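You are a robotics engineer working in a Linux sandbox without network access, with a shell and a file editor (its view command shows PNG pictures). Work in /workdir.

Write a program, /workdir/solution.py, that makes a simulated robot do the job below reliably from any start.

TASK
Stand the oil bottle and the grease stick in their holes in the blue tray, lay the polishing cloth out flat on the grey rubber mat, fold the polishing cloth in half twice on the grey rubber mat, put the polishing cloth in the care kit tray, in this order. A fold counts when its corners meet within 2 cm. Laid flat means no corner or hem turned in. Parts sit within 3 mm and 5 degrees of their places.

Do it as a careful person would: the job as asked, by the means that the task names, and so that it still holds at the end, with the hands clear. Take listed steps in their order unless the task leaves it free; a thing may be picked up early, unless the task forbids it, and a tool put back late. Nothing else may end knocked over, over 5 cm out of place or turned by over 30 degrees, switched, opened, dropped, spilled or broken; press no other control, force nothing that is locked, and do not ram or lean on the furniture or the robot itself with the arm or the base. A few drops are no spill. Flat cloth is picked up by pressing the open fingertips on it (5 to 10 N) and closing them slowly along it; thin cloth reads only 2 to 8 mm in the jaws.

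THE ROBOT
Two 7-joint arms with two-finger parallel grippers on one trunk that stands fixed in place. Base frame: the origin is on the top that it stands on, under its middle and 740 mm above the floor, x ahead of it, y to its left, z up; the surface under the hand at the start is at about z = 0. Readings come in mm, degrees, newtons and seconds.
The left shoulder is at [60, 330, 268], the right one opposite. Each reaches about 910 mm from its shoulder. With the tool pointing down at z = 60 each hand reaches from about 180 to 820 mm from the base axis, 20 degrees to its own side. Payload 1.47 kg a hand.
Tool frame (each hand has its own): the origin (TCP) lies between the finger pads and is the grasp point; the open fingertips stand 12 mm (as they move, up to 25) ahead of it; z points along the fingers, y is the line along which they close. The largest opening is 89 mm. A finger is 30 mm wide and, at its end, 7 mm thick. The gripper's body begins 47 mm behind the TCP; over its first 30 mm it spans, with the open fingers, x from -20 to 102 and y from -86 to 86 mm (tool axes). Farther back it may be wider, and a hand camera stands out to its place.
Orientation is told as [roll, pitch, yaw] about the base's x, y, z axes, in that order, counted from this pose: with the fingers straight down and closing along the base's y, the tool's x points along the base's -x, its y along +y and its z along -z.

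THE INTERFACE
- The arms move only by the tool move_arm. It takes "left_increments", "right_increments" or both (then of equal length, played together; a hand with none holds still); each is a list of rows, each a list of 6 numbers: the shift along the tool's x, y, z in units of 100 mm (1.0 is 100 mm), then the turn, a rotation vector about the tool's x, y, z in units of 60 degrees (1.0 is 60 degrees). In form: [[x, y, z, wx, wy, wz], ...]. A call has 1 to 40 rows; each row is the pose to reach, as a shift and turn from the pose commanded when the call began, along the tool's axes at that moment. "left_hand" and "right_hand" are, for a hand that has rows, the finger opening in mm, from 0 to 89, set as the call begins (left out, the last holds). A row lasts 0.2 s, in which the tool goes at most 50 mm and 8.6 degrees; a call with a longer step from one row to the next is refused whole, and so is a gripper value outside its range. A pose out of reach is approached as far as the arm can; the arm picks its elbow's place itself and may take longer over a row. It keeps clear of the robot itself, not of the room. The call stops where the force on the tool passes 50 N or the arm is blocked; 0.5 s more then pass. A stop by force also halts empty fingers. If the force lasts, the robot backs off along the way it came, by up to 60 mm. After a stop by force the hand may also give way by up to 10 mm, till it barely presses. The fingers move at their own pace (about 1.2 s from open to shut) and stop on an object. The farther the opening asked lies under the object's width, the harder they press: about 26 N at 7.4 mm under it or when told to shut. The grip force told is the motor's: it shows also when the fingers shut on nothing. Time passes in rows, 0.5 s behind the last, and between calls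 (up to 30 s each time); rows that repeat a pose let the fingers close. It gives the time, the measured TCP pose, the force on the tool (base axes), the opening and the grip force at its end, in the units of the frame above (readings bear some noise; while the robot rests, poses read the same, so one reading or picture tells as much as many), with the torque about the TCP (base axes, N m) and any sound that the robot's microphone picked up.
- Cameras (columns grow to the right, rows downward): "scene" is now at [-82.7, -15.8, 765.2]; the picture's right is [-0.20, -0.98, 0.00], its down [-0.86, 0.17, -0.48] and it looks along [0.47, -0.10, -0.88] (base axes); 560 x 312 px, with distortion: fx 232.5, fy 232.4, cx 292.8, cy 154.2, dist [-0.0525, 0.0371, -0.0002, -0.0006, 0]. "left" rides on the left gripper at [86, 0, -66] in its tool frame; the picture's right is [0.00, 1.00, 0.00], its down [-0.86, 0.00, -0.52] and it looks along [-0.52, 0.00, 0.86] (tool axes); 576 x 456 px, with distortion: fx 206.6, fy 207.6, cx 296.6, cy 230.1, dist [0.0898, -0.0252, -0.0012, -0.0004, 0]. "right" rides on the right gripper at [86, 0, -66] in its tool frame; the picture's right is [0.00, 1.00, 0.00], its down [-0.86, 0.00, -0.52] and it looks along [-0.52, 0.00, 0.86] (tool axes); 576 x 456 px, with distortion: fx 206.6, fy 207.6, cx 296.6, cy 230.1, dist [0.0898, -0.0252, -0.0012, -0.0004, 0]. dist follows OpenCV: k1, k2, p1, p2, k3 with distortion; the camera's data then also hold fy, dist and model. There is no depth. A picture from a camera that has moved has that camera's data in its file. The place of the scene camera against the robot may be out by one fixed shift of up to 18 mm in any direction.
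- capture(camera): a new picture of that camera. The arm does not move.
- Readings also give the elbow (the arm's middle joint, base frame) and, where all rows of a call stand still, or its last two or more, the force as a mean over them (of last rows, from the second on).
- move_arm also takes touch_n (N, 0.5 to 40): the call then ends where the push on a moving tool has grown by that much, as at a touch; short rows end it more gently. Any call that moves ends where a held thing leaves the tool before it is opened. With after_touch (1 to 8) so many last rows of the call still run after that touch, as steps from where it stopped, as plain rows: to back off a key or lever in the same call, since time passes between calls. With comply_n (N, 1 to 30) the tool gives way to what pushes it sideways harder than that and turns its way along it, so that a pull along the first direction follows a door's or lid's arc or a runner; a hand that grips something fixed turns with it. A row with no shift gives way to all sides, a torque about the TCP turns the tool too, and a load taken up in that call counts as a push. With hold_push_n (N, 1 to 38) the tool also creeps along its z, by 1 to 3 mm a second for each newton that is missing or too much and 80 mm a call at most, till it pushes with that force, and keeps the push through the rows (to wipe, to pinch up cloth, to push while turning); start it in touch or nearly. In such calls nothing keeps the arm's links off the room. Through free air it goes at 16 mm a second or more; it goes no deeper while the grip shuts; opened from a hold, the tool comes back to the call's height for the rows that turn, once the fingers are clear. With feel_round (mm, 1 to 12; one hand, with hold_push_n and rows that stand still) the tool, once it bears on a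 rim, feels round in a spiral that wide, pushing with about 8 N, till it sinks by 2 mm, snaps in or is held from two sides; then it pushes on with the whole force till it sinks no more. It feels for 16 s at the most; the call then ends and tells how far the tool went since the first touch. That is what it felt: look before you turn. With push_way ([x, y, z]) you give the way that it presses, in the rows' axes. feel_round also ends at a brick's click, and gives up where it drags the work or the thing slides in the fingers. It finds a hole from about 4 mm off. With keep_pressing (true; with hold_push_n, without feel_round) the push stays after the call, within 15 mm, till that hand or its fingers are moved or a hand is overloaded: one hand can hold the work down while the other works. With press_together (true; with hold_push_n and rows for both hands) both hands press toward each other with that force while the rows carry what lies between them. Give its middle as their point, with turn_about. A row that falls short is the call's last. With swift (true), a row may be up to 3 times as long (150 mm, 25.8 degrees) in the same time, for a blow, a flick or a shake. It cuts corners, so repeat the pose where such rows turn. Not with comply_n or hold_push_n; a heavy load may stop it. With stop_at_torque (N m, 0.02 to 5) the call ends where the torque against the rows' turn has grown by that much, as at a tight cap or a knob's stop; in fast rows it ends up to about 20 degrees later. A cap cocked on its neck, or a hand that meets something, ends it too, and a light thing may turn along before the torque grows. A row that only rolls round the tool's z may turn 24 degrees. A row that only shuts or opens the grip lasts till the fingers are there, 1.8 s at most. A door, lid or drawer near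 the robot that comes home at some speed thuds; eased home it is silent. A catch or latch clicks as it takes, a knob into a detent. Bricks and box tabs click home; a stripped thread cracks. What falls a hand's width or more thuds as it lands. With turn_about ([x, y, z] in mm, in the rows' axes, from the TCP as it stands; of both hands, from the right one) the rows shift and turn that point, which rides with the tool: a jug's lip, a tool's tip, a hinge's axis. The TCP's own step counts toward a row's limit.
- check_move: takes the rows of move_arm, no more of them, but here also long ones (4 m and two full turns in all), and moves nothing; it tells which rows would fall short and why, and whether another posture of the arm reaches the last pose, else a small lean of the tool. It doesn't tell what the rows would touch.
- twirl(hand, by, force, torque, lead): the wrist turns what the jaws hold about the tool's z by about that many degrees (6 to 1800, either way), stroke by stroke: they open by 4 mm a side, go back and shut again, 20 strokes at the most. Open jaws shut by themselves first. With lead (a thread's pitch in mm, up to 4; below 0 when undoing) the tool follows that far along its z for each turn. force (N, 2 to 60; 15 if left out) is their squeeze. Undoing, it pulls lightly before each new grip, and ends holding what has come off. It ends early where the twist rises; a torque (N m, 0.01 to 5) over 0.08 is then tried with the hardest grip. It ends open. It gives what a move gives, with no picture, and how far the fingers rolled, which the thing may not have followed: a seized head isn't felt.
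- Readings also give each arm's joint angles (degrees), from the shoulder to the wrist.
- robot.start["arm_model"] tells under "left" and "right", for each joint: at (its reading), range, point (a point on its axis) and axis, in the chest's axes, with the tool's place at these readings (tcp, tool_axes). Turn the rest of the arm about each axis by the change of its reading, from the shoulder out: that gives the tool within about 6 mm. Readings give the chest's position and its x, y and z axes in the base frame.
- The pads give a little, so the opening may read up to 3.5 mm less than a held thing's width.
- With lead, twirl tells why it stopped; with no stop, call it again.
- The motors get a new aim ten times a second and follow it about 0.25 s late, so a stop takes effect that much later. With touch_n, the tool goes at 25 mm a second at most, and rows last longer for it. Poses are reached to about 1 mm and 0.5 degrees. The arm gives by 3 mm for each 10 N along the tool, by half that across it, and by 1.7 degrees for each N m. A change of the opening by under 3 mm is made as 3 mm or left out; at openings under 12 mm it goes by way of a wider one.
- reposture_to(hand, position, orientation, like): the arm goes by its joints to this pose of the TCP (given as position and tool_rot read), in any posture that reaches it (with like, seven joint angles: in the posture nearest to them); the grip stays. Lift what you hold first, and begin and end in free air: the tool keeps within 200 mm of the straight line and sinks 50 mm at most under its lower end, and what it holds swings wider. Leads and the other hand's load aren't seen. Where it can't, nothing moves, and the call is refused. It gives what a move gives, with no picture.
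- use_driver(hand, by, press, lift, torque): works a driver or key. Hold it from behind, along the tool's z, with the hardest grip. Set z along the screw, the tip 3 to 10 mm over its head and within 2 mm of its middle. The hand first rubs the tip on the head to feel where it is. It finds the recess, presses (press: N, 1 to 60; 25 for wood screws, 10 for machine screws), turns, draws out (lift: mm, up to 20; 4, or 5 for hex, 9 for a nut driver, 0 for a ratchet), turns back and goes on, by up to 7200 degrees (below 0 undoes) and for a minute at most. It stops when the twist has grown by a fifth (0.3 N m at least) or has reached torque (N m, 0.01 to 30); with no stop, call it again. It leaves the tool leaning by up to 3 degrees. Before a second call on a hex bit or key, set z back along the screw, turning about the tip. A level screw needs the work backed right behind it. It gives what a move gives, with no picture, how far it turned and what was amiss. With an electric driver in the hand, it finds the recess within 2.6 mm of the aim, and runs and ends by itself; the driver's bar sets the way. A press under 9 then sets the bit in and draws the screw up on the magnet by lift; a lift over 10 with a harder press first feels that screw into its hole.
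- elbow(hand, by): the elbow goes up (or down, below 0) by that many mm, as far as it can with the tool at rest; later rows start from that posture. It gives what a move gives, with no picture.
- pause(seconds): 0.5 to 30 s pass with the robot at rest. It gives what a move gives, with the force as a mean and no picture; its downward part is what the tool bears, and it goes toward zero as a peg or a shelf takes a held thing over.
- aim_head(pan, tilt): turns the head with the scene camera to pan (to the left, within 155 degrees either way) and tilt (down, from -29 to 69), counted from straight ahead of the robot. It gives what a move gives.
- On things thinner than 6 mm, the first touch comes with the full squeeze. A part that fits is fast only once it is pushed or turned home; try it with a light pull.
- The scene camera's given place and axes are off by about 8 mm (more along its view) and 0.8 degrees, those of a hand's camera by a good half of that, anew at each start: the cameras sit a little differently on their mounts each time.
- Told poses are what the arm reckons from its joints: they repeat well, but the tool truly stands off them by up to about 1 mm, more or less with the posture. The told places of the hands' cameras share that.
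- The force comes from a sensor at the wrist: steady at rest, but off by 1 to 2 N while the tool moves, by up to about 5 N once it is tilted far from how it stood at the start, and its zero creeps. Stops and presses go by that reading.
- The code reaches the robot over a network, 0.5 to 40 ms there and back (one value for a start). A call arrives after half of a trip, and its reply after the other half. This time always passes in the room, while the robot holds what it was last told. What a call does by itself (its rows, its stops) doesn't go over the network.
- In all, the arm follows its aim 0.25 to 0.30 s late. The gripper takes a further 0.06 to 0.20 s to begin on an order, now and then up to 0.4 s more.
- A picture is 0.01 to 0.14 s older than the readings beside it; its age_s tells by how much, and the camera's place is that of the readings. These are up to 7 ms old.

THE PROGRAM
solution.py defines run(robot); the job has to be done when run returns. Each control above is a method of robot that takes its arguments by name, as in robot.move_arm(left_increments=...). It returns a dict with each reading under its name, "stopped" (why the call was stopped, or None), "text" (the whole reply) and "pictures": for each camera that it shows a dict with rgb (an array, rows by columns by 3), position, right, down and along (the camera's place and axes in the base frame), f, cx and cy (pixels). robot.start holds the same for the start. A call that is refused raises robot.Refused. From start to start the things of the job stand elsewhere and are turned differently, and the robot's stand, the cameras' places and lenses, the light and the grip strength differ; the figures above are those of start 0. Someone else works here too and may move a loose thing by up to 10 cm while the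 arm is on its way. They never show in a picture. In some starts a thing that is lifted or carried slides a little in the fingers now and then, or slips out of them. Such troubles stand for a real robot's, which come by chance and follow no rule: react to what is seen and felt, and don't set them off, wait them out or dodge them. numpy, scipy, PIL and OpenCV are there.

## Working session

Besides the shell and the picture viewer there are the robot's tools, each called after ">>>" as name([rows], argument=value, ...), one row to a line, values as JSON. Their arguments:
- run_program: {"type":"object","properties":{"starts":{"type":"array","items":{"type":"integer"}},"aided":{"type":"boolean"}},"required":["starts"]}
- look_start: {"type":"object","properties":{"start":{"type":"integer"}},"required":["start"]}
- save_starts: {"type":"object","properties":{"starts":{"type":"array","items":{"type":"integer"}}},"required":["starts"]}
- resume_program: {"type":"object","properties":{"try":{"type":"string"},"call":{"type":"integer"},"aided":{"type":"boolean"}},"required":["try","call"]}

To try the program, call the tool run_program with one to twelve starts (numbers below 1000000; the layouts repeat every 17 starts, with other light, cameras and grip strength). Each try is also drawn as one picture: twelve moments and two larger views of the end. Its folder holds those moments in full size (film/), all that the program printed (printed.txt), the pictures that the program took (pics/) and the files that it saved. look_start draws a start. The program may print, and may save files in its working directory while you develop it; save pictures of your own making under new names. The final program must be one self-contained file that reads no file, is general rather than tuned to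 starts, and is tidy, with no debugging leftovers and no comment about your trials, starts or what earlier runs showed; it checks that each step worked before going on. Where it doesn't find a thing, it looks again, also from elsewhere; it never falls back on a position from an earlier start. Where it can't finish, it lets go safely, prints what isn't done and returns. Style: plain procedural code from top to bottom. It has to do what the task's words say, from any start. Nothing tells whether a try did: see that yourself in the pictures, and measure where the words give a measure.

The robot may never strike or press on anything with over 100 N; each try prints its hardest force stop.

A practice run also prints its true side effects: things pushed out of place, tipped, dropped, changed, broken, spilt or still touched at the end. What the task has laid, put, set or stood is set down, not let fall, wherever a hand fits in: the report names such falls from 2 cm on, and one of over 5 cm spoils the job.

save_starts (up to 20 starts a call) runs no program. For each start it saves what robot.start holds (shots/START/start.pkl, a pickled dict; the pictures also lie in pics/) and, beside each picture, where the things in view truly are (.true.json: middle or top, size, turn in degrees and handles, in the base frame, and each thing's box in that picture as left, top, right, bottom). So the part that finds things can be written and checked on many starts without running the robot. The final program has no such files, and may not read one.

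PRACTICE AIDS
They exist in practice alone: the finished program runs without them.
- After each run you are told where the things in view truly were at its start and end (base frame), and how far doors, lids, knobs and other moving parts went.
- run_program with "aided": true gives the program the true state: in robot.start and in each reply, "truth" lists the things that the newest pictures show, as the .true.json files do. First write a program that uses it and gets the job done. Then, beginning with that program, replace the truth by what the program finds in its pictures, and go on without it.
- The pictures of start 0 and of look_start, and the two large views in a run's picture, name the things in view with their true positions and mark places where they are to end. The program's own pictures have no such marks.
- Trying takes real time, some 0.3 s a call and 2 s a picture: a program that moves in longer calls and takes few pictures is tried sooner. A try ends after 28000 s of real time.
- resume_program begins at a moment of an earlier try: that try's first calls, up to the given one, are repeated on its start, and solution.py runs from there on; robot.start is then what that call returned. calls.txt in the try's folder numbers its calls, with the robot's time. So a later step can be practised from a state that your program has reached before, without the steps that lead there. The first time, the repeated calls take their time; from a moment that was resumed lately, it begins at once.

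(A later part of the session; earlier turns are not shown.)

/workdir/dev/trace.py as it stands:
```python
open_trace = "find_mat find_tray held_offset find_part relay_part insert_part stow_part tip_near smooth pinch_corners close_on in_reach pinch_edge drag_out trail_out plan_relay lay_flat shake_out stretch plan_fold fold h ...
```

```bash
cd /workdir; cat src/p4_fold.py src/p5_run.py; cat src/p2_parts.py
```

```text
# ---------------------------------------------------------------- lifting the cloth by a fold line
# The fingers pinch up a ridge at each end of the line. Both halves then hang from it and are trailed down together.

def ridge_pose(grip, gap, z):
    """Fingers astride a fold line, with the outer edges of their tips at its end. A pitch lifts the inner edges."""
    end, inward, pitch, flip = grip
    tilt = leaning(inward, pitch)
    R = tilt @ tool(bearing(inward) + flip)
    return at(end, z + 30 * max(-way(pitch)[1], 0)) + 15 * tilt @ at(inward, 0) - tips_ahead(gap) * R[:, 2], R


def stations_of(middle, turned, end, body, roll):
    """The places and turns of a held fold line's middle, from the pinch to the end of the lay."""
    places = way_along(FOLD_LAY, end, body)
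    places[-1][2] -= 0.3 * roll
    top = at(middle, places[0][2])
    turns = [leaning(body, share * roll) @ turn(share * turned * UP) for share in (0.33, 0.67, 1)]
    return ([(at(middle, MAT_Z), np.eye(3)), (top, np.eye(3))]
            + [(top + share * (places[0] - top), T) for share, T in zip((0.33, 0.67), turns)]
            + [(place, turns[-1]) for place in places])


def course_of(pose, stations):
    return [(place + T @ (pose[0] - stations[0][0]), T @ pose[1]) for place, T in stations]


def course_cost(hand, course):
    """How far poses are out of reach, or too near the last joint's ends or what the hand must not touch."""
    tips = [p + TIP * R[:, 2] for p, R in course]
    yaws = [bearing(-R[:, 0]) for _, R in course]
    return 3 * max(overreach(hand, *pose, 20) for pose in course) + max(nearness(hand, tip) for tip in tips) + yaw_cost(hand, tips, yaws)


def arms_crowding(poses):
    """By how much one hand's wrist comes too near the other arm, seen from above."""
    wrists = {hand: (p - 247 * R[:, 2])[:2] for hand, (p, R) in poses.items()}
    arms = {hand: np.linspace(G["shoulder"][hand][:2], wrists[hand], 12) for hand in HANDS}
    return max(190 - min(length(arms[hand] - wrists[OTHER[hand]]).min() for hand in HANDS), 0)


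def pitches_for(inward, loose):
    """The pitches that suit a fold line's end: on one layer, at loose hems, or on the crease of a fold."""
    return (0, -14, 14) if loose is None else (20,) if inward @ loose < 0 else (8,)


def ridge_grips(ends, loose, stations=None):
    """The cost, grips and courses of the best way to pinch a fold line's ends and take it through these stations.

    Where the cloth is folded already, loose points from its crease to its hems.
    """
    grips, courses, total = {}, {}, 0
    for hand, end in ends.items():
        options, inward = [], unit(ends[OTHER[hand]] - end)
        for pitch, flip in itertools.product(pitches_for(inward, loose), FLIPS[1 if loose is None else 2]):
            pose = ridge_pose((end, inward, pitch, flip), 0, MAT_Z)
            course = course_of(pose, stations) if stations else [pose]
            options.append((course_cost(hand, course) + abs(pitch) + flip / 10, (end, inward, pitch, flip), course))
        cost, grips[hand], courses[hand] = min(options, key=lambda option: option[0])
        total += cost
    return total + max(arms_crowding(dict(zip(courses, poses))) for poses in zip(*courses.values())), grips, courses


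def sequel_cost(layers, middle, body):
    """How badly it suits the next step that a fold lies at middle, with its hems toward body."""
    if layers == 2:
        return abs(wrap(bearing(body) - bearing(-way_into_bay()))) / 3
    return min(ridge_grips({hand: middle + a * SIDE[hand] * CLOTH / 4 * body for hand in HANDS}, body)[0] for a in (-1, 1))


def plan_fold(lines, layers):
    """The best grips on one of these fold lines, and the stations of a lay that leaves the cloth well on the mat."""
    loose = None if layers == 1 else G["body"]
    choices = [dict(zip(HANDS, ends)) for line in lines for ends in (line, line[::-1])]
    choices = sorted(choices, key=lambda ends: ridge_grips(ends, loose)[0])[:len(lines)]
    middles = G["mat"][0] + grid((0, 0), 70, 70).reshape(-1, 2) @ [way(G["mat"][1]), way(G["mat"][1] + 90)]
    plans = []
    for facing, side, middle in itertools.product(range(-90, 91, 15), (1, -1), middles):
        body, across = side * way(facing), way(facing + 90)
        margin = -beyond_mat([middle + (a * body + b * across * 2 / layers) * CLOTH / 4 for a in (-1, 1) for b in (-1, 1)]).max()
        cost = 2 * max(25 - margin, 0) + length(middle - G["mat"][0]) / 20 + sequel_cost(layers, middle, body)
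        for ends, roll in itertools.product(choices * int(margin > 4), ROLLS[layers]):
            centre, facing_now, _ = hem_between(*ends.values())
            stations = stations_of(centre, wrap(facing - facing_now), middle - (CLOTH / 4 - 25) * body, body, roll)
            awkward, grips, courses = ridge_grips(ends, loose, stations)
            awkward += 3 * max(30 - beyond_tray([stations[4][0][:2] + a * across * CLOTH / 2 / layers for a in (-1, 1)]).min(), 0)
            plans.append((cost + awkward + abs(wrap(facing - facing_now)) / 10 - roll, courses, grips, stations, middle, body))
    plans.sort(key=lambda plan: plan[0])
    return next((plan for plan in plans[:25] if in_reach(plan[1])), plans[0])[2:]


def hover_over(grips, gap):
    """Bring the hands over their grips from outside, so that they cannot meet on the way."""
    travel({hand: ridge_pose((grip[0] - 40 * grip[1], *grip[1:]), gap, 110) for hand, grip in grips.items()}, grip=gap, exact=False)
    move({hand: [ridge_pose(grip, gap, 42)] for hand, grip in grips.items()}, rest=1)


def hem_ahead(hand, grip, gap):
    """How far inward from a grip the cloth begins, on the worse of the two fingers' sides."""
    end, inward = grip[:2]
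    steps = np.arange(-30, 30, 0.25)
    asides = np.outer((-1, 1), (gap / 2 - 7, gap / 2 + 14))[..., None, None] * way(bearing(inward) + 90)
    yellow = colour(capture(hand), "yellow", at(end + steps[:, None] * inward + asides, MAT_Z + LAYER)) > 0.5
    if yellow[..., 0].any() or not yellow.any(-1).all():
        raise RuntimeError("the cloth is no longer where it was")
    return steps[yellow.argmax(-1)].mean(1).max()


def slid(grip, by, pitch=None):
    end, inward, own_pitch, flip = grip
    return end + by * inward, inward, own_pitch if pitch is None else pitch, flip


def press_down(grips, gap, above=10):
    move({hand: [ridge_pose(grip, gap, above + rise) for rise in (12, 0)] for hand, grip in grips.items()}, step=15, rest=2)
    press_on(grips)


def shift_pressed(grips, goals, gaps, shares):
    """While the fingers press on the cloth, take them from one set of grips and one gap to another."""
    paths = {}
    for hand, grip in grips.items():
        by, pitch = (goals[hand][0] - grip[0]) @ grip[1], goals[hand][2] - grip[2]
        paths[hand] = [ridge_pose(slid(grip, share * by, grip[2] + share * pitch), gaps[0] + share * (gaps[1] - gaps[0]), 0)
                       for share in (0, *shares)]
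    work_pressed(paths, gaps[1] if gaps[1] != gaps[0] else None)
    return goals


def close_ridge(grips):
    for gaps in itertools.pairwise(RIDGE_GAPS):
        shift_pressed(grips, grips, gaps, (0.5, 1))


def bare_lower_hem(grips, hand, gap):
    """Draw the upper hem back with flat fingertips, and rock them over onto the hem below.

    Fingers that close on the upper layer alone only drag it over the lower one.
    """
    pitch = grips[hand][2]
    grips = {**grips, hand: slid(grips[hand], hem_ahead(hand, grips[hand], gap) - 6, 0)}
    press_down(grips, gap)
    grips = shift_pressed(grips, {**grips, hand: slid(grips[hand], 10)}, (gap, gap), (0.3, 0.6, 1, 1))
    more = hem_ahead(hand, grips[hand], gap) + 3
    if more > 14:
        raise RuntimeError("the hems do not lie together")
    grips = shift_pressed(grips, {**grips, hand: slid(grips[hand], more)}, (gap, gap), (0.5, 1))
    return shift_pressed(grips, {**grips, hand: slid(grips[hand], 0, pitch)}, (gap, gap), (0.3, 0.6, 1, 1, 1))


def lay_down(grips, stations):
    """Take the pinched fold line, a little slack, through a lay's stations. Let it go and draw the fingers out."""
    courses = {hand: course_of((pose_of(hand)[0] + at(grip[1], 0), ridge_pose(grip, 0, 0)[1]), stations) for hand, grip in grips.items()}
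    take_up(grips)
    move({hand: course[1:5] for hand, course in courses.items()}, step=30, rest=2)
    move({hand: course[5:] for hand, course in courses.items()}, step=25, rest=1)
    release(grips, 36)
    move({hand: [shifted(hand, -50 * pose_of(hand)[1][:, 2])] for hand in grips})


def lying_as(size):
    """The box round the cloth, and its outline. It has to lie on the mat as a rectangle of this size."""
    _, outline = find_cloth()
    box = box_of(outline)
    wrong = np.sort(sides_of(box)) - np.repeat(size, 2)
    if np.abs(wrong).max() > 18 or area(outline) < 0.88 * area(box):
        G["folds"] = None
        raise RuntimeError("the cloth does not lie as it should")
    return box, outline


def edge_middle(box, outline, direction):
    """The middle of the cloth's side that faces a direction, and the way inward from it."""
    middles = (box + np.roll(box, -1, 0)) / 2
    middle = middles[np.argmax(middles @ direction)]
    inward = unit(box.mean(0) - middle)
    depth, aside = local(outline, middle, bearing(inward)).T
    return middle + np.median(depth[(np.abs(aside) < 35) & (depth < 50)]) * inward, inward


def fold(layers):
    """Fold the cloth in half, from one layer or from two."""
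    box, outline = lying_as((CLOTH / layers, CLOTH))
    directions = [unit(box[1] - box[0]), unit(box[2] - box[1])] if layers == 1 else [G["body"]]
    lines = [[edge_middle(box, outline, a * direction)[0] for a in (1, -1)] for direction in directions]
    grips, stations, middle, body = plan_fold(lines, layers)
    hover_over(grips, RIDGE_GAPS[0])
    if layers == 1:
        grips = {hand: slid(grip, hem_ahead(hand, grip, RIDGE_GAPS[0]) + 7) for hand, grip in grips.items()}
        press_down(grips, RIDGE_GAPS[0])
    else:
        loose = max(HANDS, key=lambda hand: grips[hand][0] @ G["body"])
        grips = bare_lower_hem({**grips, OTHER[loose]: slid(grips[OTHER[loose]], 9)}, loose, RIDGE_GAPS[0])
    G["folds"] = None
    close_ridge(grips)
    lay_down(grips, stations)
    G["cloth"], G["body"], G["folds"] = middle, body, layers


# ---------------------------------------------------------------- putting the cloth in the tray

def bay_middle():
    return G["tray"][0] + BAY_OFFSET * way(G["tray"][1])


def way_into_bay():
    """The direction from the mat into the bay, square to one of its low walls."""
    return max((way(G["tray"][1] + angle) for angle in (90, 180, 270)), key=lambda entry: entry @ (bay_middle() - G["mat"][0]))


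def draw_into_bay(edge, inward):
    """Take the folded cloth by the middle of its last fold, and draw it low over the tray's wall."""
    entry = way_into_bay()
    tips = [at(edge + 20 * inward, 40), *way_along(INTO_BAY, bay_middle() + 56 * entry, -entry)]
    turns = np.r_[0, np.full(len(INTO_BAY), wrap(bearing(-entry) - bearing(inward)))]
    grips = {"left": (edge, inward, best_yaw("left", tips, bearing(inward) + 90 + turns))}
    hover_for_pinch(grips)
    close_on(grips, {"left": capture("left")}, 16, 4 * LAYER, PINCH_FOLDED)
    G["body"] = unit(inward - entry)
    move({"left": poses_along("left", tips, yaw_now("left") + turns)}, step=20, rest=1)
    release(["left"], 45)
    move({"left": [shifted("left", 70 * UP)]})
    G["cloth"], G["body"] = bay_middle(), -entry


def stow_cloth():
    for _ in range(3):
        find_tray()
        box, outline = lying_as((CLOTH / 2, CLOTH / 2))
        if np.abs(local(outline, bay_middle(), G["tray"][1])).max() < BAY / 2:
            return
        draw_into_bay(*edge_middle(box, outline, -G["body"]))
    raise RuntimeError("the cloth did not come to lie in the tray")


# ---------------------------------------------------------------- the job

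def begin(robot):
    cameras = HANDS + ("scene",)
    G.update({"robot": robot, "reading": robot.start, "holding": {}, "stowed": {}, "tray": None, "hole end": None,
              "cloth": None, "inward": {}, "folds": None, "dice": np.random.default_rng(0),
              "mount": {c: np.zeros(6) for c in cameras}, "gain": {c: np.ones(3) for c in cameras},
              "shoulder": {h: np.add(robot.start["chest position"], robot.start["arm_model"][h]["point"][1]) for h in HANDS}})


def see_to_cloth():
    """Go on from as many folds as the cloth is known to have."""
    if G["folds"] is None:
        flatten()
    if G["folds"] == 0:
        fold(1)
    if G["folds"] == 1:
        fold(2)
    stow_cloth()


def worked(tries, step, *arguments):
    for _ in range(tries):
        try:
            step(*arguments)
            return True
        except RuntimeError as trouble:
            print("Trouble:", trouble)
            let_go()
    return False


def run(robot):
    begin(robot)
    steps = [("finding the mat", 3, find_mat), *(("standing the %s in its hole" % name, 6, stow_part, name) for name in PARTS),
             ("flattening, folding and stowing the cloth", 8, see_to_cloth)]
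    for k, (_, *step) in enumerate(steps):
        if not worked(*step):
            print("Not done:", "; ".join(step[0] for step in steps[k:]))
            break
    worked(2, travel, {})


# ---------------------------------------------------------------- carrying the bottle and the stick

def things_around(name):
    """What a hand with this part has to keep clear of, as rows of x, y, height and radius."""
    things = [(*G["shoulder"][hand][:2], 400, 70) for hand in HANDS]
    for other, part in PARTS.items():
        if other in G["stowed"]:
            things.append((*G["stowed"][other], HOLE_FLOOR + part["height"], part["width"] / 2))
        elif other != name:
            quality, foot, _ = sightings(G["survey"], other)[0]
            things += [(*foot[:2], part["height"], part["width"] / 2)] if quality > 0.6 else []
    outline = cloth_outline(G["survey"], (350, 50), 550, 10, 3)
    return np.array(things + ([] if outline is None else [(*point, 35, 0) for point in outline[::15]]))


def crowding(points, things, room):
    """By how much each point comes nearer than room to the nearest thing."""
    return np.maximum(room + things[:, 3] - length(points[..., None, :2] - things[:, :2]), 0).max(-1)


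def holding_pose(hand, grasp, foot, axis=UP):
    """The hand's pose on a part. It pitches about the line along which the fingers close."""
    hold = foot + grasp["height"] * axis
    turned, pitch = (grasp["turned"], grasp["pitch"]) if axis[2] else (grasp["turned lying"], grasp["pitch"] - 90)
    R = tool(azimuth(hand, hold) + SIDE[hand] * turned) @ turn((0, pitch, 0))
    return hold - grasp["depth"] * R[:, 2], R


def plan_grasp(hand, name, foot, axis, goal, things):
    """The cost and the make of the best grasp that takes a part from where it is to stand at goal."""
    def cost(grasp):
        total = abs(grasp["pitch"]) / 2 + abs(grasp["turned"] - 150) / 30
        total += 5 * max(abs(grasp.get("turned lying", 180) - 180) - 165, 0)
        for p, R in (holding_pose(hand, grasp, foot, axis), holding_pose(hand, grasp, goal)):
            points = (p + GRIPPER @ R.T)[:, None]
            inside = np.minimum(things[:, 3] - length(points[..., :2] - things[:, :2]), things[:, 2] - points[..., 2])
            total += 5 * overreach(hand, p, R) + 2 * max(inside.max() + 22, 0)
        return total

    if axis[2]:
        grasps = [{"pitch": pitch, "turned": turned, "depth": 12,
                   "height": TRAY_Z + way(abs(pitch)) @ (TIP - 12, 15)}
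                  for pitch in range(-32, 33, 8) for turned in range(45, 316, 15)]
    else:
        grasps = [{"pitch": 75, "turned": 180, "depth": 31 - PARTS[name]["width"] / 2, "height": 43,
                   "turned lying": wrist_turn(hand, foot + 43 * axis, bearing(axis) + 180)}]
    best = min(grasps, key=cost)
    return cost(best), best


def plan_route(start, end, things):
    """Places every 20 mm or so of a way over the table, straight or with one bend, that has room to spare."""
    bends = grid((start + end) / 2, 210, 30).reshape(-1, 1, 2)
    count = int(length(end - start) / 50) + 4
    steps = np.arange(1, count + 1)[:, None] / count
    routes = np.concatenate([start + steps * (bends - start), bends + steps * (end - bends)], 1)
    table = (colour(G["survey"], "green", at(routes, 0)) > 0.5) | (ground_height(routes) > 0)
    cost = length(bends[:, 0] - start) + length(bends[:, 0] - end)
    tight = crowding(routes, things, 55)
    return routes[np.argmin(cost * (1 + (~table).mean(1)) + 20 * tight.max(1) + 20 * tight.mean(1))]


def take_part(hand, name, foot, axis, goal, things):
    """Look at a part from just above it until it stays put, then grip it. Gives the grasp and where it was."""
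    part = PARTS[name]
    for _ in range(4):
        grasp = plan_grasp(hand, name, foot, axis, goal, things)[1]
        p, R = holding_pose(hand, grasp, foot, axis)
        travel({hand: (p + HOVER * UP, R)}, grip=part["width"] + 24)
        quality, seen_foot, seen_axis = sightings(capture(hand), name, foot[:2], 150)[0]
        if quality < 0.8:
            raise RuntimeError("the %s is no longer where it was" % name)
        settled = length(seen_foot - foot) < 12 and length(seen_axis - axis) < 0.12
        foot, axis = seen_foot, seen_axis
        if settled:
            break
    else:
        raise RuntimeError("the %s was not seen twice in one place" % name)
    p, R = holding_pose(hand, grasp, foot, axis)
    move({hand: [(p + HOVER * UP, R)]})
    if move({hand: [(p, R)]}, step=5, touch_n=5) and pose_of(hand)[0][2] > p[2] + 4:
        raise RuntimeError("the fingers touched something beside the %s" % name)
    stay([hand], grip=part["width"] - 9)
    G["holding"][hand] = part["width"] - 6
    check_hold()
    return grasp, foot, axis


def carry(hand, grasp, axis, places, height):
    move({hand: [holding_pose(hand, grasp, at(place, height), axis) for place in places]}, step=25)


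def set_down(hand, name, grasp, foot):
    if not move({hand: [holding_pose(hand, grasp, foot - 8 * UP)]}, step=4, touch_n=3):
        raise RuntimeError("the %s did not come to stand" % name)
    open_and_rise(hand, name)


def open_and_rise(hand, name):
    release([hand], PARTS[name]["width"] + 20)
    move({hand: [shifted(hand, HOVER * UP)]}, step=30)


def relay_part(name, foot, axis, things):
    """Stand a part on the mat, where the left hand can take it."""
    spots = grid(G["mat"][0], 160, 40).reshape(-1, 2)
    spot = at(min(spots[beyond_mat(spots) < -60], key=lambda spot: (
        sum(strain(hand, at(spot, 30)) for hand in HANDS) + crowding(spot, things, 120)
        + length(spot - foot[:2]) / 10 + max(length(spot - G["shoulder"]["left"][:2]) - 560, 0))), MAT_Z)
    hand = min(HANDS, key=lambda hand: plan_grasp(hand, name, foot, axis, spot, things)[0] - SIDE[hand] * foot[1] / 10)
    grasp, foot, axis = take_part(hand, name, foot, axis, spot, things)
    route = [foot[:2], *plan_route(foot[:2], spot[:2], things)]
    over_tray = G["tray"] and beyond_tray(route).min() < 40
    carry(hand, grasp, axis, route, OVER_TRAY + 12 if over_tray else max(foot[2], MAT_Z) + LOW)
    if not axis[2]:
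        move({hand: [shifted(hand, 30 * UP), holding_pose(hand, grasp, spot + 18 * UP)]})
    set_down(hand, name, grasp, spot)
    return spot


def held_offset(name, grasp, picture):
    """Where the part in the left hand is seen, against where the grasp would have it."""
    p, R = pose_of("left")
    foot = p + grasp["depth"] * R[:, 2] - grasp["height"] * UP
    quality, seen = fit_upright(picture, name, foot)
    if quality < 0.8 or length(seen - foot[:2]) > 6:
        raise RuntimeError("the %s has slid in the fingers" % name)
    return seen - foot[:2]


def seat_part(name, grasp):
    """With the part held beside its hole: look at both, and lower the one into the other."""
    picture = capture("left")
    contrast, hole = fit_hole(picture, hole_of(name), PARTS[name]["hole"], 12)
    if contrast < 0.4:
        raise RuntimeError("the hole for the %s was not seen" % name)
    p, R = holding_pose("left", grasp, at(hole - held_offset(name, grasp, picture), HOLE_FLOOR))
    move({"left": [(p + (OVER_TRAY - HOLE_FLOOR) * UP, R)]}, step=20, rest=1)
    move({"left": [(p - 5 * UP, R)]}, step=3, touch_n=4)
    for feel in ({}, {"feel_round": 6}):
        if pose_of("left")[0][2] > p[2] + 6:
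            stay(["left"], 8, hold_push_n=10, push_way=(R.T @ -UP).tolist(), **feel)
    check_hold()
    if pose_of("left")[0][2] > p[2] + 10:
        raise RuntimeError("the %s did not go into its hole" % name)


def insert_part(name, foot, things):
    grasp, foot, _ = take_part("left", name, foot, UP, at(hole_of(name), HOLE_FLOOR), things)
    beside = hole_of(name) + 50 * way(azimuth("left", hole_of(name)) + grasp["turned"])
    route = np.r_[[foot[:2]], plan_route(foot[:2], beside, things)]
    gate = max(np.argmax(np.r_[beyond_tray(route[:-1]), 0] < 45) - 1, 0)
    carry("left", grasp, UP, route[:gate + 1], foot[2] + LOW)
    try:
        carry("left", grasp, UP, route[[gate]], OVER_TRAY)
        held_offset(name, grasp, capture("left"))
        carry("left", grasp, UP, route[gate:], OVER_TRAY)
        seat_part(name, grasp)
    except RuntimeError:
        check_hold()
        here = pose_of("left")[0][:2]
        if length(here - route[gate]) > 20:
            move({"left": [(at(here, OVER_TRAY + 70), pose_of("left")[1])]}, step=15)
            carry("left", grasp, UP, route[gate:length(route - here).argmin() + 1][::-1], OVER_TRAY + 12)
        set_down("left", name, grasp, at(route[gate], 0))
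        raise
    open_and_rise("left", name)


def stands_in_hole(name, picture):
    quality, seen = fit_upright(picture, name, at(hole_of(name), HOLE_FLOOR), STRIP_Z - HOLE_FLOOR)
    on_top = fit_upright(picture, name, at(seen + 15 * unit(picture["place"][:2] - seen), STRIP_Z))[0]
    return quality > max(on_top, 0.7) and length(seen - hole_of(name)) < 12


def stow_part(name):
    if G["tray"]:
        find_tray()
    if not (G["tray"] and stands_in_hole(name, G["tray picture"])):
        foot, axis = find_part(name)
        things = things_around(name)
        if not axis[2] or foot[1] < -150 or strain("left", foot + 30 * UP) > 20:
            foot = relay_part(name, foot, axis, things)
        find_tray()
        insert_part(name, foot, things)
        if not stands_in_hole(name, capture("left")):
            raise RuntimeError("the %s is not seen standing in its hole" % name)
    G["stowed"][name] = hole_of(name)
```

```bash
cd /workdir; cat dev/x4.py; cat dev/build.sh; cat dev/sum.py; cat dev/ed.py; cat dev/load.py; ls runs/082*/ | head -40; ls runs | tail -20
```

```text
LIMIT = 700
def pairs():
    c = true_corners(); return "pairs " + " ".join("%.0f" % v for v in sorted(length(c[i] - c[j]) for i in range(4) for j in range(i))[:6])
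def offs(c, body):
    c = c[np.argsort(c[:, 2])]; l = local(c, c[0, :2], bearing(body))
    return " ".join("(%3.0f %3.0f z%2.0f)" % (*p, z) for p, z in zip(l, c[:, 2])) + " max %.0f" % max(length(a - b) for a in c for b in c)
def groups():
    c = true_corners()
    if G["folds"] == 2: return [c]
    c = c[np.argsort(c[:, :2] @ way(bearing(G["body"]) + 90))]; return [c[:2], c[2:]]
def peek():
    for c in groups():
        corner = c[:, :2].mean(0); mid = np.array(D["truth"]["polishing cloth"]["centre"][:2]); across = way(bearing(G["body"]) + 90)
        inward = unit(-G["body"] + np.sign((mid - corner) @ across) * across); tip = at(corner - 10 * inward, 50 if beyond_tray(corner) > 60 else 70)
        hand = min(HANDS, key=lambda h: strain(h, tip) + yaw_cost(h, [tip], [bearing(inward)]))
        if strain(hand, tip) + yaw_cost(hand, [tip], [bearing(inward)]) < 30:
            travel({hand: tip_pose(hand, tip, bearing(inward))}, grip=89, exact=False); capture(hand)
def _after(name, text, then=None):
    f = globals()[name]
    def _w(*a, **k):
        if G["reading"]["t"] > LIMIT and name in ("shake_out", "lay_again"): raise SystemError("time")
        out = f(*a, **k)
        print(text(*a), "t%.0f" % G["reading"]["t"], _cloth())
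        if then: then()
        return out
    globals()[name] = _w
_after("shake_out", lambda *a: "# shaken")
_after("lay_again", lambda *a: "# relaid")
_after("lies_flat", lambda p, o: "# FLAT? " + _fmt(flat_report(p, o)))
_after("flatten", lambda: "# FLAT sides %s z %s" % (sides_of(true_corners()).round(), true_corners()[:, 2]))
_after("fold", lambda n: "# FOLD%d " % n + " | ".join(offs(c, G["body"]) for c in groups()), peek)
_after("draw_into_bay", lambda *a: "# DRAWN " + offs(true_corners(), G["body"]))
_after("stow_cloth", lambda: "# STOWED")
#!/bin/bash
# build.sh [extra.py]  -> dev solution with hooks
cd /workdir
cat src/p[0-9]*.py dev/trace.py dev/res.py $(for f in "$@"; do echo dev/$f; done) dev/hooks.py > solution.py
python3 -m py_compile solution.py && wc -l solution.py
# sum.py run [starts] -> the story of each start
import sys,glob,re
for f in sorted(glob.glob('/workdir/runs/%s_start*/log.txt'%sys.argv[1]),key=lambda f:int(re.findall(r'start(\d+)',f)[0])):
    s=re.findall(r'start(\d+)',f)[0]
    if len(sys.argv)>2 and s not in sys.argv[2:]: continue
    out=[]
    for l in open(f):
        l=l.rstrip()
        if l.startswith('# FLAT?'): continue
        if l.startswith(('# shaken','# relaid')): out.append('%s%s'%(l[2],re.findall(r'open \d(\.\d+)',l)[0] if ' open 1' not in l else '1.0'))
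        elif l.startswith('#'): out.append('\n   '+re.sub(r' +',' ',re.sub(r' C \[\[.*?\]\]','',l[2:])))
        elif l.startswith(('Trouble','Not done','While','CRASH','@')): out.append('[%s]'%l.replace('Trouble: the ','')[:70])
    print('==',s,' '.join(out))
def sub(f,a,b):
    f='/workdir/src/'+f if not f.startswith('/') else f
    s=open(f).read(); assert s.count(a)==1,(f,a,s.count(a)); open(f,'w').write(s.replace(a,b))
def cut(f,a,b,new):
    f='/workdir/src/'+f
    s=open(f).read(); i=s.index(a); j=s.index(b,i) if b else len(s); open(f,'w').write(s[:i]+new+s[j:])
import pickle, json, glob, time, sys, os
for _f in sorted(glob.glob('/workdir/src/p[0-9]*.py')): exec(open(_f).read())
np.set_printoptions(precision=2, suppress=True, linewidth=200)
def fresh():
    G.update(mount={c: np.zeros(6) for c in ("left","right","scene")}, gain={c: np.ones(3) for c in ("left","right","scene")},
      shoulder={"left": np.array([60,330,268.]), "right": np.array([60,-330,268.])}, stowed={}, holding={})
fresh()
def shot(i):
    s=pickle.load(open('/workdir/shots/%d/start.pkl'%i,'rb'))
    t={}
    for c in ('left','right','scene'):
        for x in json.load(open('/workdir/shots/%d/pics/000_%s.true.json'%(i,c)))['things'][::-1]: t[x['name']]=x
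    return s,t
runs/082_start0/:
calls.txt
film
film.png
log.txt
pics
printed.txt
solution.py
v001_s_survey-find_mat-worked.pkl
v002_r_find_mat-worked.pkl
v003_r_find_mat-worked.pkl
v004_r_find_mat-worked.pkl
v005_l_find_mat-worked.pkl
v006_l_find_mat-worked.pkl
v007_l_find_mat-worked.pkl
v008_s_survey-find_part-stow_part.pkl
v009_r_take_part-relay_part-stow_part.pkl
v010_s_survey-find_tray-stow_part.pkl
v011_l_find_tray-stow_part-worked.pkl
v012_l_take_part-insert_part-stow_par.pkl
v013_l_find_tray-stow_part.pkl
v014_s_survey-find_part-stow_part.pkl
v015_r_find_part-stow_part.pkl
v016_l_take_part-relay_part-stow_part.pkl
v017_l_find_tray-stow_part.pkl
v018_l_take_part-insert_part-stow_par.pkl
v019_l_insert_part-stow_part-worked.pkl
v020_l_seat_part-insert_part-stow_par.pkl
v021_l_stow_part-worked.pkl
v022_l_find_tray-stow_part.pkl
v023_s_survey-find_part-stow_part.pkl
v024_r_take_part-relay_part-stow_part.pkl
v025_l_find_tray-stow_part.pkl
v026_l_take_part-insert_part-stow_par.pkl
v027_l_insert_part-stow_part-worked.pkl
v028_l_seat_part-insert_part-stow_par.pkl
v029_l_stow_part-worked.pkl
v030_s_survey-find_cloth-flatten.pkl
v031_r_look_at_cloth-find_cloth-flatt.pkl
v032_r_pinch_edge-shake_out-flatten-s.pkl
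075_start4
076_start4
077_start4
078_start4
079_start4
080_start4
081_start4
082_start0
082_start1
082_start10
082_start11
082_start2
082_start3
082_start4
082_start5
082_start6
082_start7
082_start8
082_start9
083_start4
```

```bash
cd /workdir; python3 dev/sum.py 082; cat dev/trace.py dev/res.py dev/hooks.py
```

```text
== 0 [left hand lost its hold] s.83 r.97 
   FLAT sides [332. 337. 331. 315.] z [ 4. 4. 4. 20.] t416 top 20 open 0.98 
   FOLD1 ( 0 0 z 4) ( 7 -4 z 5) max 9 | ( 0 0 z 4) ( 2 -9 z20) max 18 t446 top 20 open 0.52 
   FOLD2 ( 0 0 z 5) ( 10 -1 z 6) ( 12 16 z 8) ( -6 18 z22) max 29 t506 top 26 open 0.27 
   DRAWN ( 0 0 z 6) ( 11 4 z 6) ( 12 21 z 8) (-16 17 z24) max 35 t554 top 26 open 0.28 
   STOWED t559 top 26 open 0.28
== 1 s.50 s.83 r.98 
   FLAT sides [328. 325. 329. 330.] z [ 4. 4. 15. 9.] t516 top 15 open 0.98 
   FOLD1 ( 0 0 z 5) ( -2 -13 z 7) max 13 | ( 0 0 z20) ( 13 5 z33) max 19 t545 top 33 open 0.51 [cloth does not lie as it should] s.99 
   FLAT sides [326. 327. 334. 327.] z [ 4. 4. 13. 10.] t676 top 13 open 0.99 
   FOLD1 ( 0 0 z 6) ( 39 -5 z 8) max 39 | ( 0 0 z 7) (-10 -3 z20) max 16 t711 top 20 open 0.51 
   FOLD2 ( 0 0 z 4) ( -6 42 z 8) ( 5 8 z12) ( -3 27 z24) max 43 t766 top 39 open 0.26 
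   DRAWN ( 0 0 z 5) ( 1 33 z 9) ( 1 10 z18) (-20 18 z20) max 33 t814 top 44 open 0.28 
   STOWED t818 top 44 open 0.28
== 2 [Trouble: no free corner of the cloth was seen] s.76 r1.0 
   FLAT sides [330. 335. 334. 331.] z [14. 4. 14. 4.] t512 top 14 open 1.00 
   FOLD1 ( 0 0 z 5) ( 42 -37 z18) max 58 | ( 0 0 z 4) ( 4 0 z 4) max 4 t540 top 24 open 0.51 
   FOLD2 ( 0 0 z 4) ( -4 13 z 4) (-13 44 z 6) ( 5 16 z16) max 46 t593 top 27 open 0.27 
   DRAWN ( 0 0 z 5) (-11 11 z 5) (-25 42 z 7) (-13 15 z14) max 50 t643 top 30 open 0.27 
   STOWED t647 top 30 open 0.27
== 3 [oil bottle has slid in the fingers] [left hand lost its hold] s.69 [arm was stopped: stopped in row 27 (left hand): the force on the tool ] [right hand fell short of its aim] [arm was stopped: stopped in row 29 (right hand): the arm was blocked (] [arm was stopped: stopped in row 29 (right hand): the force on the tool] [arm was stopped: stopped in row 29 (right hand): the force on the tool] [left hand fell short of its aim] [arm was stopped: stopped in row 29 (right hand): the force on the tool] [right hand fell short of its aim] [Not done: flattening, folding and stowing the cloth]
== 4 [cloth is no longer where it was] [left hand fell short of its aim] [right hand fell short of its aim] [Trouble: no free corner of the cloth was seen] [left hand fell short of its aim] [left hand fell short of its aim] [left hand fell short of its aim] [left hand fell short of its aim] [Not done: flattening, folding and stowing the cloth]
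== 5 [right hand lost its hold] [left hand lost its hold] [hole for the grease stick was not seen] [left hand lost its hold] [grease stick was not found] [grease stick was not found] [grease stick was not found] [grease stick was not found] [Not done: standing the grease stick in its hole; flattening, folding a]
== 6 s.90 r.98 
   FLAT sides [331. 329. 335. 328.] z [12. 4. 5. 9.] t385 top 20 open 0.98 
   FOLD1 ( 0 0 z 4) ( 4 2 z 5) max 4 | ( 0 0 z 4) ( 6 2 z10) max 8 t413 top 18 open 0.51 
   FOLD2 ( 0 0 z 4) ( 48 53 z 4) ( 67 117 z 4) ( 11 9 z 8) max 135 t472 top 40 open 0.32 [cloth does not lie as it should] [Trouble: no free corner of the cloth was seen] [Trouble: no free corner of the cloth was seen] s.98 [@ out of time]
== 7 s.92 r.98 
   FLAT sides [335. 330. 324. 338.] z [ 7. 4. 14. 4.] t362 top 15 open 0.98 
   FOLD1 ( 0 0 z11) ( 2 -3 z17) max 7 | ( 0 0 z 4) (-14 8 z 4) max 16 t405 top 21 open 0.51 
   FOLD2 ( 0 0 z 4) (-12 9 z 4) (-28 2 z 5) ( -7 7 z 8) max 28 t462 top 33 open 0.25 
   DRAWN ( 0 0 z 5) (-32 -2 z 5) ( -6 9 z 5) ( -5 6 z 8) max 32 t513 top 37 open 0.24 [arm was stopped: stopped in row 6 (left hand): the force on the tool p] 
   STOWED t548 top 27 open 0.25
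== 8 s.38 s.77 r.87 [right hand lost its hold] r.96 r.96 [@ out of time]
== 9 [cloth is no longer where it was] [right hand fell short of its aim] [right hand lost its hold] s.98 [left hand lost its hold] r1.0 r1.0 
   FLAT sides [333. 331. 330. 325.] z [ 4. 4. 10. 12.] t731 top 13 open 1.00 
   FOLD1 ( 0 0 z 9) ( 10 -6 z11) max 11 | ( 0 0 z 4) ( -2 2 z 4) max 3 t767 top 16 open 0.51 
   FOLD2 ( 0 0 z 4) ( 18 -1 z 4) ( 14 -101 z12) ( 13 -105 z12) max 106 t830 top 54 open 0.30 [cloth does not lie as it should] [@ out of time]
== 10 s1.0 
   FLAT sides [333. 332. 333. 331.] z [ 9. 4. 4. 15.] t325 top 15 open 1.00 
   FOLD1 ( 0 0 z 6) ( 7 11 z10) max 14 | ( 0 0 z 4) ( -3 -12 z18) max 19 t362 top 26 open 0.52 
   FOLD2 ( 0 0 z 4) ( 1 7 z 4) ( 1 29 z 5) ( -5 18 z23) max 29 t419 top 35 open 0.25 
   DRAWN ( 0 0 z 5) ( -1 -7 z 7) ( -2 18 z 7) (-24 3 z22) max 30 t471 top 33 open 0.26 
   STOWED t474 top 33 open 0.26
== 11 [arm was stopped: stopped in row 2 (right hand): the force on the tool ] [cloth is no longer where it was] [cloth is no longer where it was] [cloth is no longer where it was] [cloth is no longer where it was] [cloth is no longer where it was] [cloth is no longer where it was] [cloth is no longer where it was] [Not done: flattening, folding and stowing the cloth]
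open_trace = "find_mat find_tray held_offset find_part relay_part insert_part stow_part tip_near smooth pinch_corners close_on in_reach pinch_edge drag_out trail_out plan_relay lay_flat shake_out stretch plan_fold fold hem_ahead edge_middle flatten stow_cloth pinch_top draw_into_bay".split()

def resume(robot):
    """rebuild G from the saved picture nearest before this moment"""
    import glob
    t, best = robot.start["t"], None
    for folder in FOLDERS:
        for f in sorted(glob.glob("/workdir/runs/%s/v*.pkl" % folder))[::-1]:
            d = pickle.load(open(f, "rb"))
            if abs(d["reading"]["t"] - t) < 0.25 and length(np.subtract(d["reading"]["left_position"], robot.start["left_position"])) < 2 \
               and length(np.subtract(d["reading"]["right_position"], robot.start["right_position"])) < 2:
                best = f; break
            if d["reading"]["t"] < t - 1: break
        if best: break
    print("@ resumed", best)
    D["pic"] = d["pic"]; G.update(d["G"]); G.update(robot=robot, reading=robot.start); D["truth"].update({k: v for k, v in d["all"].items() if k not in D["truth"]})
def true_corners():
    return np.array(D["truth"]["polishing cloth"]["own_corners"], float)

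# ================= dev hooks (not part of the final program) =================
import pickle, time, inspect, sys, traceback
np.set_printoptions(precision=1, suppress=True, linewidth=220, legacy="1.25")
_print, _log = print, open("log.txt", "w")
def print(*a, **k):
    _print(*a, file=_log, flush=True, **k)
    if a and str(a[0]).startswith(("END", "CRASH", "@")): _print(*[str(x)[-600:] for x in a])
D = {"n": 0, "T": time.time(), "truth": {}}
_SKIP = {"play", "move", "stay", "_w", "_move_arm", "_capture", "capture", "travel_together", "press_and_slide", "work_pressed", "<module>", "run", "<lambda>", "<genexpr>", "<listcomp>"}
def _who(k=3):
    f, out = sys._getframe(1), []
    while f and len(out) < k:
        if f.f_code.co_name not in _SKIP and f.f_globals is globals(): out.append(f.f_code.co_name)
        f = f.f_back
    return out
def _note(r):
    for t in r.get("truth") or []: D["truth"][t["name"] + ("" if "centre" in t or t["name"] != "care kit tray" else " bay")] = t
def _cloth():
    t = D["truth"].get("polishing cloth")
    return "" if not t else "C %s top %d open %.2f" % (str(np.array(t["own_corners"]).astype(int).tolist()).replace(" ", ""), t["top_z"], t["lies_open"])
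def _parts():
    return " ".join("%s %s t%s" % (n[0], np.array(D["truth"][n]["centre"]).astype(int), D["truth"][n].get("tilt")) for n in ("rail oil bottle", "grease stick") if n in D["truth"])
def _fmt(v):
    if isinstance(v, dict): return "{" + ", ".join("%s: %s" % (k, _fmt(x)) for k, x in v.items()) + "}" if "rgb" not in v and "outline" not in v else "<>"
    if isinstance(v, (list, tuple)): return "(" + ", ".join(_fmt(x) for x in v[:10]) + ")"
    if isinstance(v, np.ndarray): return str(v) if v.size <= 8 else "<%s>" % (v.shape,)
    if isinstance(v, (float, np.floating)): return "%.2f" % v
    return str(v)
class _Robot:
    def __init__(s, r): s.r = r; s.start = r.start; s.Refused = r.Refused; _note(r.start)
    def __getattr__(s, k): return getattr(s.r, k)
    def move_arm(s, **kw):
        r = s.r.move_arm(**kw); _note(r)
        line = "  %.1f %s" % (r["t"], "<".join(_who(2)))
        for h in HANDS:
            if h + "_increments" in kw:
                line += " | %s %s %s F%s g%.1f/%.0f" % (h[0], np.array(r[h + "_position"]), np.array(r[h + "_tool_rot"]).round().astype(int), np.array(r[h + "_contact_force"]).round().astype(int), r[h + "_finger_gap"], r[h + "_grasp_force"])
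        who = _who(9)
        print(line, (r["stopped"] or "")[:90], _parts() if any("part" in w for w in who) else _cloth() if "travel" not in who else "")
        if "short" in r["text"] or "could not" in r["text"]: print("     TEXT", [l for l in r["text"].split("\n") if "short" in l or "could not" in l], r["left_joint angles"], r["right_joint angles"])
        return r
    def capture(s, camera):
        r = s.r.capture(camera=camera); _note(r); D["n"] += 1
        name = "v%03d_%s_%s" % (D["n"], camera[0], "-".join(w for w in _who(4) if w not in ("look_down", "search_pictures"))[:30])
        keep = {k: v for k, v in G.items() if k not in ("robot", "reading")}
        pickle.dump(dict(pic=r["pictures"][camera], cam=camera, truth=r.get("truth"), all=dict(D["truth"]), G=keep, reading={k: v for k, v in G["reading"].items() if k not in ("pictures", "arm_model")}), open(name + ".pkl", "wb"))
        print("  PIC", name)
        return r
def _trace(*names):
    for name in names:
        if name not in globals(): continue
        def make(f, name):
            def _w(*a, **k):
                T = time.process_time()
                try: out = f(*a, **k)
                except RuntimeError as e:
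                    print("!!", name, "raised", e); raise
                print(">>", name, _fmt(a), "->", _fmt(out), "(cpu %.1f, real %.0f)" % (time.process_time() - T, time.time() - D["T"]))
                return out
            return _w
        globals()[name] = make(globals()[name], name)
_run = run
def run(robot):
    try: _run(_Robot(robot))
    except SystemError: print("@ out of time")
    except Exception: print("CRASH", traceback.format_exc())
    print("END", _cloth(), _parts(), "real %.0f" % (time.time() - D["T"]))
_trace(*open_trace)
```

```bash
cd /workdir; for s in 0 1 2 6 7 9 10; do echo == $s; awk '/# FOLD1/{f=1} /# FOLD2/{f=0} f' runs/082_start$s/log.txt | grep -E "take_up|lay_down" | tail -5 | head -3 | sed -E 's/ C \[\[.*//' | cut -c1-220; done
```

```text
== 0
  494.8 move_arm<take_up | l [419.3  24.8  41. ] [  1 -20 -15] F[ 2 -1  0] g3.2/11 | r [548.3  -8.3  38.8] [  1  -8 165] F[0 0 0] g7.2/14 
  498.8 move_arm<lay_down | l [ 300.2 -155.8  206. ] [-21 -19 -23] F[2 0 0] g3.2/11 | r [ 415.5 -224.3  205.3] [ 20  -7 147] F[0 1 0] g7.2/13 
  502.6 move_arm<lay_down | l [418.3  46.1  47.5] [-22 -19 -23] F[2 0 0] g3.2/11 | r [532.1 -19.7  48.3] [ 20  -7 147] F[0 0 0] g7.2/14 
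== 1
  711.0 move_arm<lay_down | l [571.1  23.5 103.2] [   0    0 -150] F[0 0 0] g36.3/0 | r [ 329.9 -116.1  102.8] [   0    0 -150] F[0 0 0] g35.7/0 
  755.3 move_arm<take_up | l [375.4  73.5  42.4] [ -1 -20 -59] F[0 0 0] g2.7/28 | r [444.9 -44.   39.6] [  1  -8 121] F[0 1 0] g2.3/28 
  759.3 move_arm<lay_down | l [257.9  76.  203.6] [-29 -17 -80] F[0 0 0] g2.7/28 | r [260.8 -57.  203.3] [28 -7 86] F[0 0 0] g2.3/28 
== 2
  582.0 move_arm<take_up | l [380.1  73.1  42.5] [  0 -20 -60] F[ 0  0 -1] g3.1/25 | r [447.7 -44.7  39.8] [  0  -8 120] F[-1  1  0] g2.5/4 
  586.0 move_arm<lay_down | l [259.1  74.1 203.2] [-30 -18 -80] F[ 0  1 -1] g3.1/25 | r [258.  -58.3 203. ] [28 -7 86] F[0 0 0] g2.5/4 
  589.8 move_arm<lay_down | l [493.9  73.3  43.9] [-29 -17 -80] F[-1  1 -1] g3.1/25 | r [492.9 -58.3  43.2] [28 -7 86] F[0 0 0] g2.5/4 
== 6
  461.6 move_arm<take_up | l [416.7  26.   42.2] [  0 -20 -14] F[0 0 0] g2.5/6 | r [543.9  -5.7  37.4] [  0  -8 166] F[0 1 0] g2.5/28 
  465.6 move_arm<lay_down | l [ 297.5 -156.5  206.2] [-21 -19 -23] F[0 0 0] g2.5/6 | r [ 413.2 -218.9  204. ] [ 20  -7 147] F[0 1 0] g2.5/28 
  469.4 move_arm<lay_down | l [417.3  47.3  48.8] [-21 -19 -23] F[1 0 0] g2.5/7 | r [531.6 -15.9  46.7] [ 20  -7 147] F[0 0 0] g2.5/28 
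== 7
  451.8 move_arm<take_up | l [458.7  67.3  42.6] [  1 -20 -61] F[-1 -1 -1] g3.3/28 | r [521.6 -48.   39.4] [  0  -8 119] F[0 0 0] g2.4/7 
  455.8 move_arm<lay_down | l [327.1  65.  205.7] [-30 -18 -80] F[ 0  0 -1] g2.9/28 | r [328.8 -57.7 201.4] [28 -7 86] F[0 0 0] g2.4/7 
  459.6 move_arm<lay_down | l [561.7  65.4  45.7] [-30 -18 -80] F[-1  0  0] g3.3/28 | r [563.2 -57.6  43. ] [28 -7 86] F[0 0 0] g2.4/7 
== 9
  819.5 move_arm<take_up | l [453.9  73.5  40.5] [  0 -20 -60] F[0 0 0] g2.9/5 | r [519.3 -42.4  40.6] [  1  -8 119] F[ 0  0 -1] g2.3/4 
  823.5 move_arm<lay_down | l [315.3  28.3 205.3] [-21 -18 -68] F[0 0 0] g2.9/6 | r [346.7 -98.1 204.3] [ 20  -7 102] F[ 0  0 -1] g2.3/5 
  827.3 move_arm<lay_down | l [542.4  87.7  48.3] [-21 -19 -68] F[-1  0  0] g2.9/6 | r [574.2 -36.7  47.2] [ 20  -8 102] F[0 0 0] g2.3/5 
== 10
  408.7 move_arm<take_up | l [455.2  76.2  40.8] [  0 -20 -61] F[0 0 0] g2.2/9 | r [521.3 -43.9  38.7] [  1  -8 119] F[1 0 0] g1.9/28 
  412.7 move_arm<lay_down | l [311.8  30.2 205.3] [-21 -19 -68] F[0 0 0] g2.2/9 | r [348.6 -98.7 204.1] [ 20  -8 102] F[1 0 0] g1.9/28 
  416.5 move_arm<lay_down | l [538.2  90.3  46.7] [-21 -19 -68] F[0 0 0] g2.2/9 | r [574.4 -37.9  45.6] [ 20  -7 102] F[0 0 0] g1.9/28 
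```

```bash
cd /workdir; ls runs/082_start10/*.pkl | sed 's/.*\///' | tr '\n' ' '; cat dev/tv2.py dev/zoom.py dev/crop.py; cat dev/tr.py
```

```text
v001_s_survey-find_mat-worked.pkl v002_r_find_mat-worked.pkl v003_r_find_mat-worked.pkl v004_r_find_mat-worked.pkl v005_l_find_mat-worked.pkl v006_l_find_mat-worked.pkl v007_l_find_mat-worked.pkl v008_s_survey-find_part-stow_part.pkl v009_r_find_part-stow_part-worked.pkl v010_r_take_part-relay_part-stow_part.pkl v011_s_survey-find_tray-stow_part.pkl v012_l_find_tray-stow_part-worked.pkl v013_l_take_part-insert_part-stow_par.pkl v014_l_insert_part-stow_part-worked.pkl v015_l_seat_part-insert_part-stow_par.pkl v016_l_stow_part-worked.pkl v017_l_find_tray-stow_part.pkl v018_s_survey-find_part-stow_part.pkl v019_r_take_part-relay_part-stow_part.pkl v020_l_find_tray-stow_part.pkl v021_l_take_part-insert_part-stow_par.pkl v022_l_insert_part-stow_part-worked.pkl v023_l_seat_part-insert_part-stow_par.pkl v024_l_stow_part-worked.pkl v025_s_survey-find_cloth-flatten.pkl v026_r_look_at_cloth-find_cloth-flatt.pkl v027_l_pinch_edge-shake_out-flatten-s.pkl v028_r_look_at_cloth-pinch_tip-shake_.pkl v029_r_pinch_corners-pinch_tip-shake_.pkl v030_l_look_at_cloth-pinch_tip-shake_.pkl v031_l_pinch_corners-pinch_tip-shake_.pkl v032_r_look_at_cloth-pinch_tip-shake_.pkl v033_r_pinch_corners-pinch_tip-shake_.pkl v034_l_look_at_cloth-find_cloth-flatt.pkl v035_r_look_at_cloth-find_cloth-lying.pkl v036_l_hem_ahead-fold-see_to_cloth-wo.pkl v037_r_hem_ahead-fold-see_to_cloth-wo.pkl v038_l_peek-see_to_cloth-worked.pkl v039_r_peek-see_to_cloth-worked.pkl v040_l_look_at_cloth-find_cloth-lying.pkl v041_l_hem_ahead-bare_lower_hem-fold-.pkl v042_l_hem_ahead-bare_lower_hem-fold-.pkl v043_r_peek-see_to_cloth-worked.pkl v044_l_find_tray-stow_cloth.pkl v045_l_look_at_cloth-find_cloth-lying.pkl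 v046_l_draw_into_bay-stow_cloth-see_t.pkl v047_l_find_tray-stow_cloth.pkl v048_l_look_at_cloth-find_cloth-lying.pkl # tv2.py cols half cell files... -> tmp/a.png top views about the true cloth centre (x up, y left)
exec(open('/workdir/dev/load.py').read())
def view(f,half,cell,mid=None,z=4):
    d=pickle.load(open(f,'rb')); G.update(d['G']); pic=prepared(d['pic'],d['cam'])
    t=[x for x in d['truth'] or [] if x['name']=='polishing cloth']
    t=t[0] if t else d['all'].get('polishing cloth')
    if mid is None: mid=t['centre'][:2] if t and half>150 else d['reading'][d['cam']+'_position'][:2] if t else G['cloth']
    ground=grid(mid,half,cell); rc=project(pic,at(ground,z))
    im=np.stack([map_coordinates(pic['rgb'][...,k],rc,order=1) for k in (2,1,0)],-1).clip(0,255).astype(np.uint8).copy()
    for k,c in enumerate(t['own_corners'] if t else []):
        cv2.circle(im,tuple(np.int32(np.round((np.array(c[:2])-ground[0,0])/cell))[::-1].tolist()),4,[(0,0,255),(255,0,0),(255,0,255),(0,0,0)][k],1,cv2.LINE_AA)
    im=im[::-1,::-1].copy()
    lab=f.split('/')[-2].replace('_start',':')+' '+os.path.basename(f)[1:6]+' '+os.path.basename(f)[7:-4].replace('look_at_cloth-','')[:14]
    cv2.putText(im,lab,(3,12),0,0.4,(0,0,0),3);cv2.putText(im,lab,(3,12),0,0.4,(255,255,255),1)
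    return im
def sheet(ims,cols):
    while len(ims)%cols: ims.append(np.zeros_like(ims[0]))
    cv2.imwrite('/workdir/tmp/a.png',np.vstack([np.hstack(ims[k:k+cols]) for k in range(0,len(ims),cols)]))
if __name__=='__main__' and len(sys.argv)>4:
    sheet([view(f,float(sys.argv[2]),float(sys.argv[3])) for f in sys.argv[4:]],int(sys.argv[1]))
# zoom.py files (alternating left/right) -> tmp/a.png, contrast-enhanced crops round the fingertips
import sys,pickle,cv2,numpy as np
ims=[]
for f in sys.argv[1:]:
    im=pickle.load(open(f,'rb'))['pic']['rgb'][195:365,211:381,::-1]; im=cv2.resize(im,None,fx=1.5,fy=1.5,interpolation=cv2.INTER_CUBIC)
    lab=cv2.cvtColor(im,cv2.COLOR_BGR2LAB); lab[...,0]=cv2.createCLAHE(2.5,(3,3)).apply(lab[...,0]); ims.append(cv2.cvtColor(lab,cv2.COLOR_LAB2BGR))
cv2.imwrite('/workdir/tmp/a.png',np.vstack([np.hstack(ims[0::2]),np.hstack(ims[1::2])]))
# crop.py cols scale files -> tmp/a.png : crops around the fingertips of hand pictures
import sys,pickle,cv2,numpy as np,os
cols=int(sys.argv[1]); sc=float(sys.argv[2]); ims=[]
for f in sys.argv[3:]:
    im=pickle.load(open(f,'rb'))['pic']['rgb'][110:350,160:430,::-1]; im=cv2.resize(im,None,fx=sc,fy=sc,interpolation=cv2.INTER_CUBIC)
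    lab=f.split('/')[-2].replace('_start',':')+' '+os.path.basename(f)[1:6]; cv2.putText(im,lab,(3,12),0,0.45,(0,0,0),3);cv2.putText(im,lab,(3,12),0,0.45,(255,255,255),1); ims.append(im)
while len(ims)%cols: ims.append(np.zeros_like(ims[0]))
cv2.imwrite('/workdir/tmp/a.png',np.vstack([np.hstack(ims[k:k+cols]) for k in range(0,len(ims),cols)]))
# tr.py folder [n] : the calls before each trouble
import sys,re
L=[l.rstrip() for l in open('/workdir/runs/%s/log.txt'%sys.argv[1])]; n=int(sys.argv[2]) if len(sys.argv)>2 else 3; most=int(sys.argv[3]) if len(sys.argv)>3 else 9
for k,l in enumerate(L):
    if l.startswith('Trouble') and most:
        most-=1
        for x in [x for x in L[max(k-14,0):k] if not x.startswith(('!!','>>',' ['))][-n:]: print(re.sub(r' +',' ',x).replace('move_arm<','')[:330])
        print('  ',[x.split()[1] for x in L[max(k-8,0):k] if x.startswith('!!')],l[:200])
```

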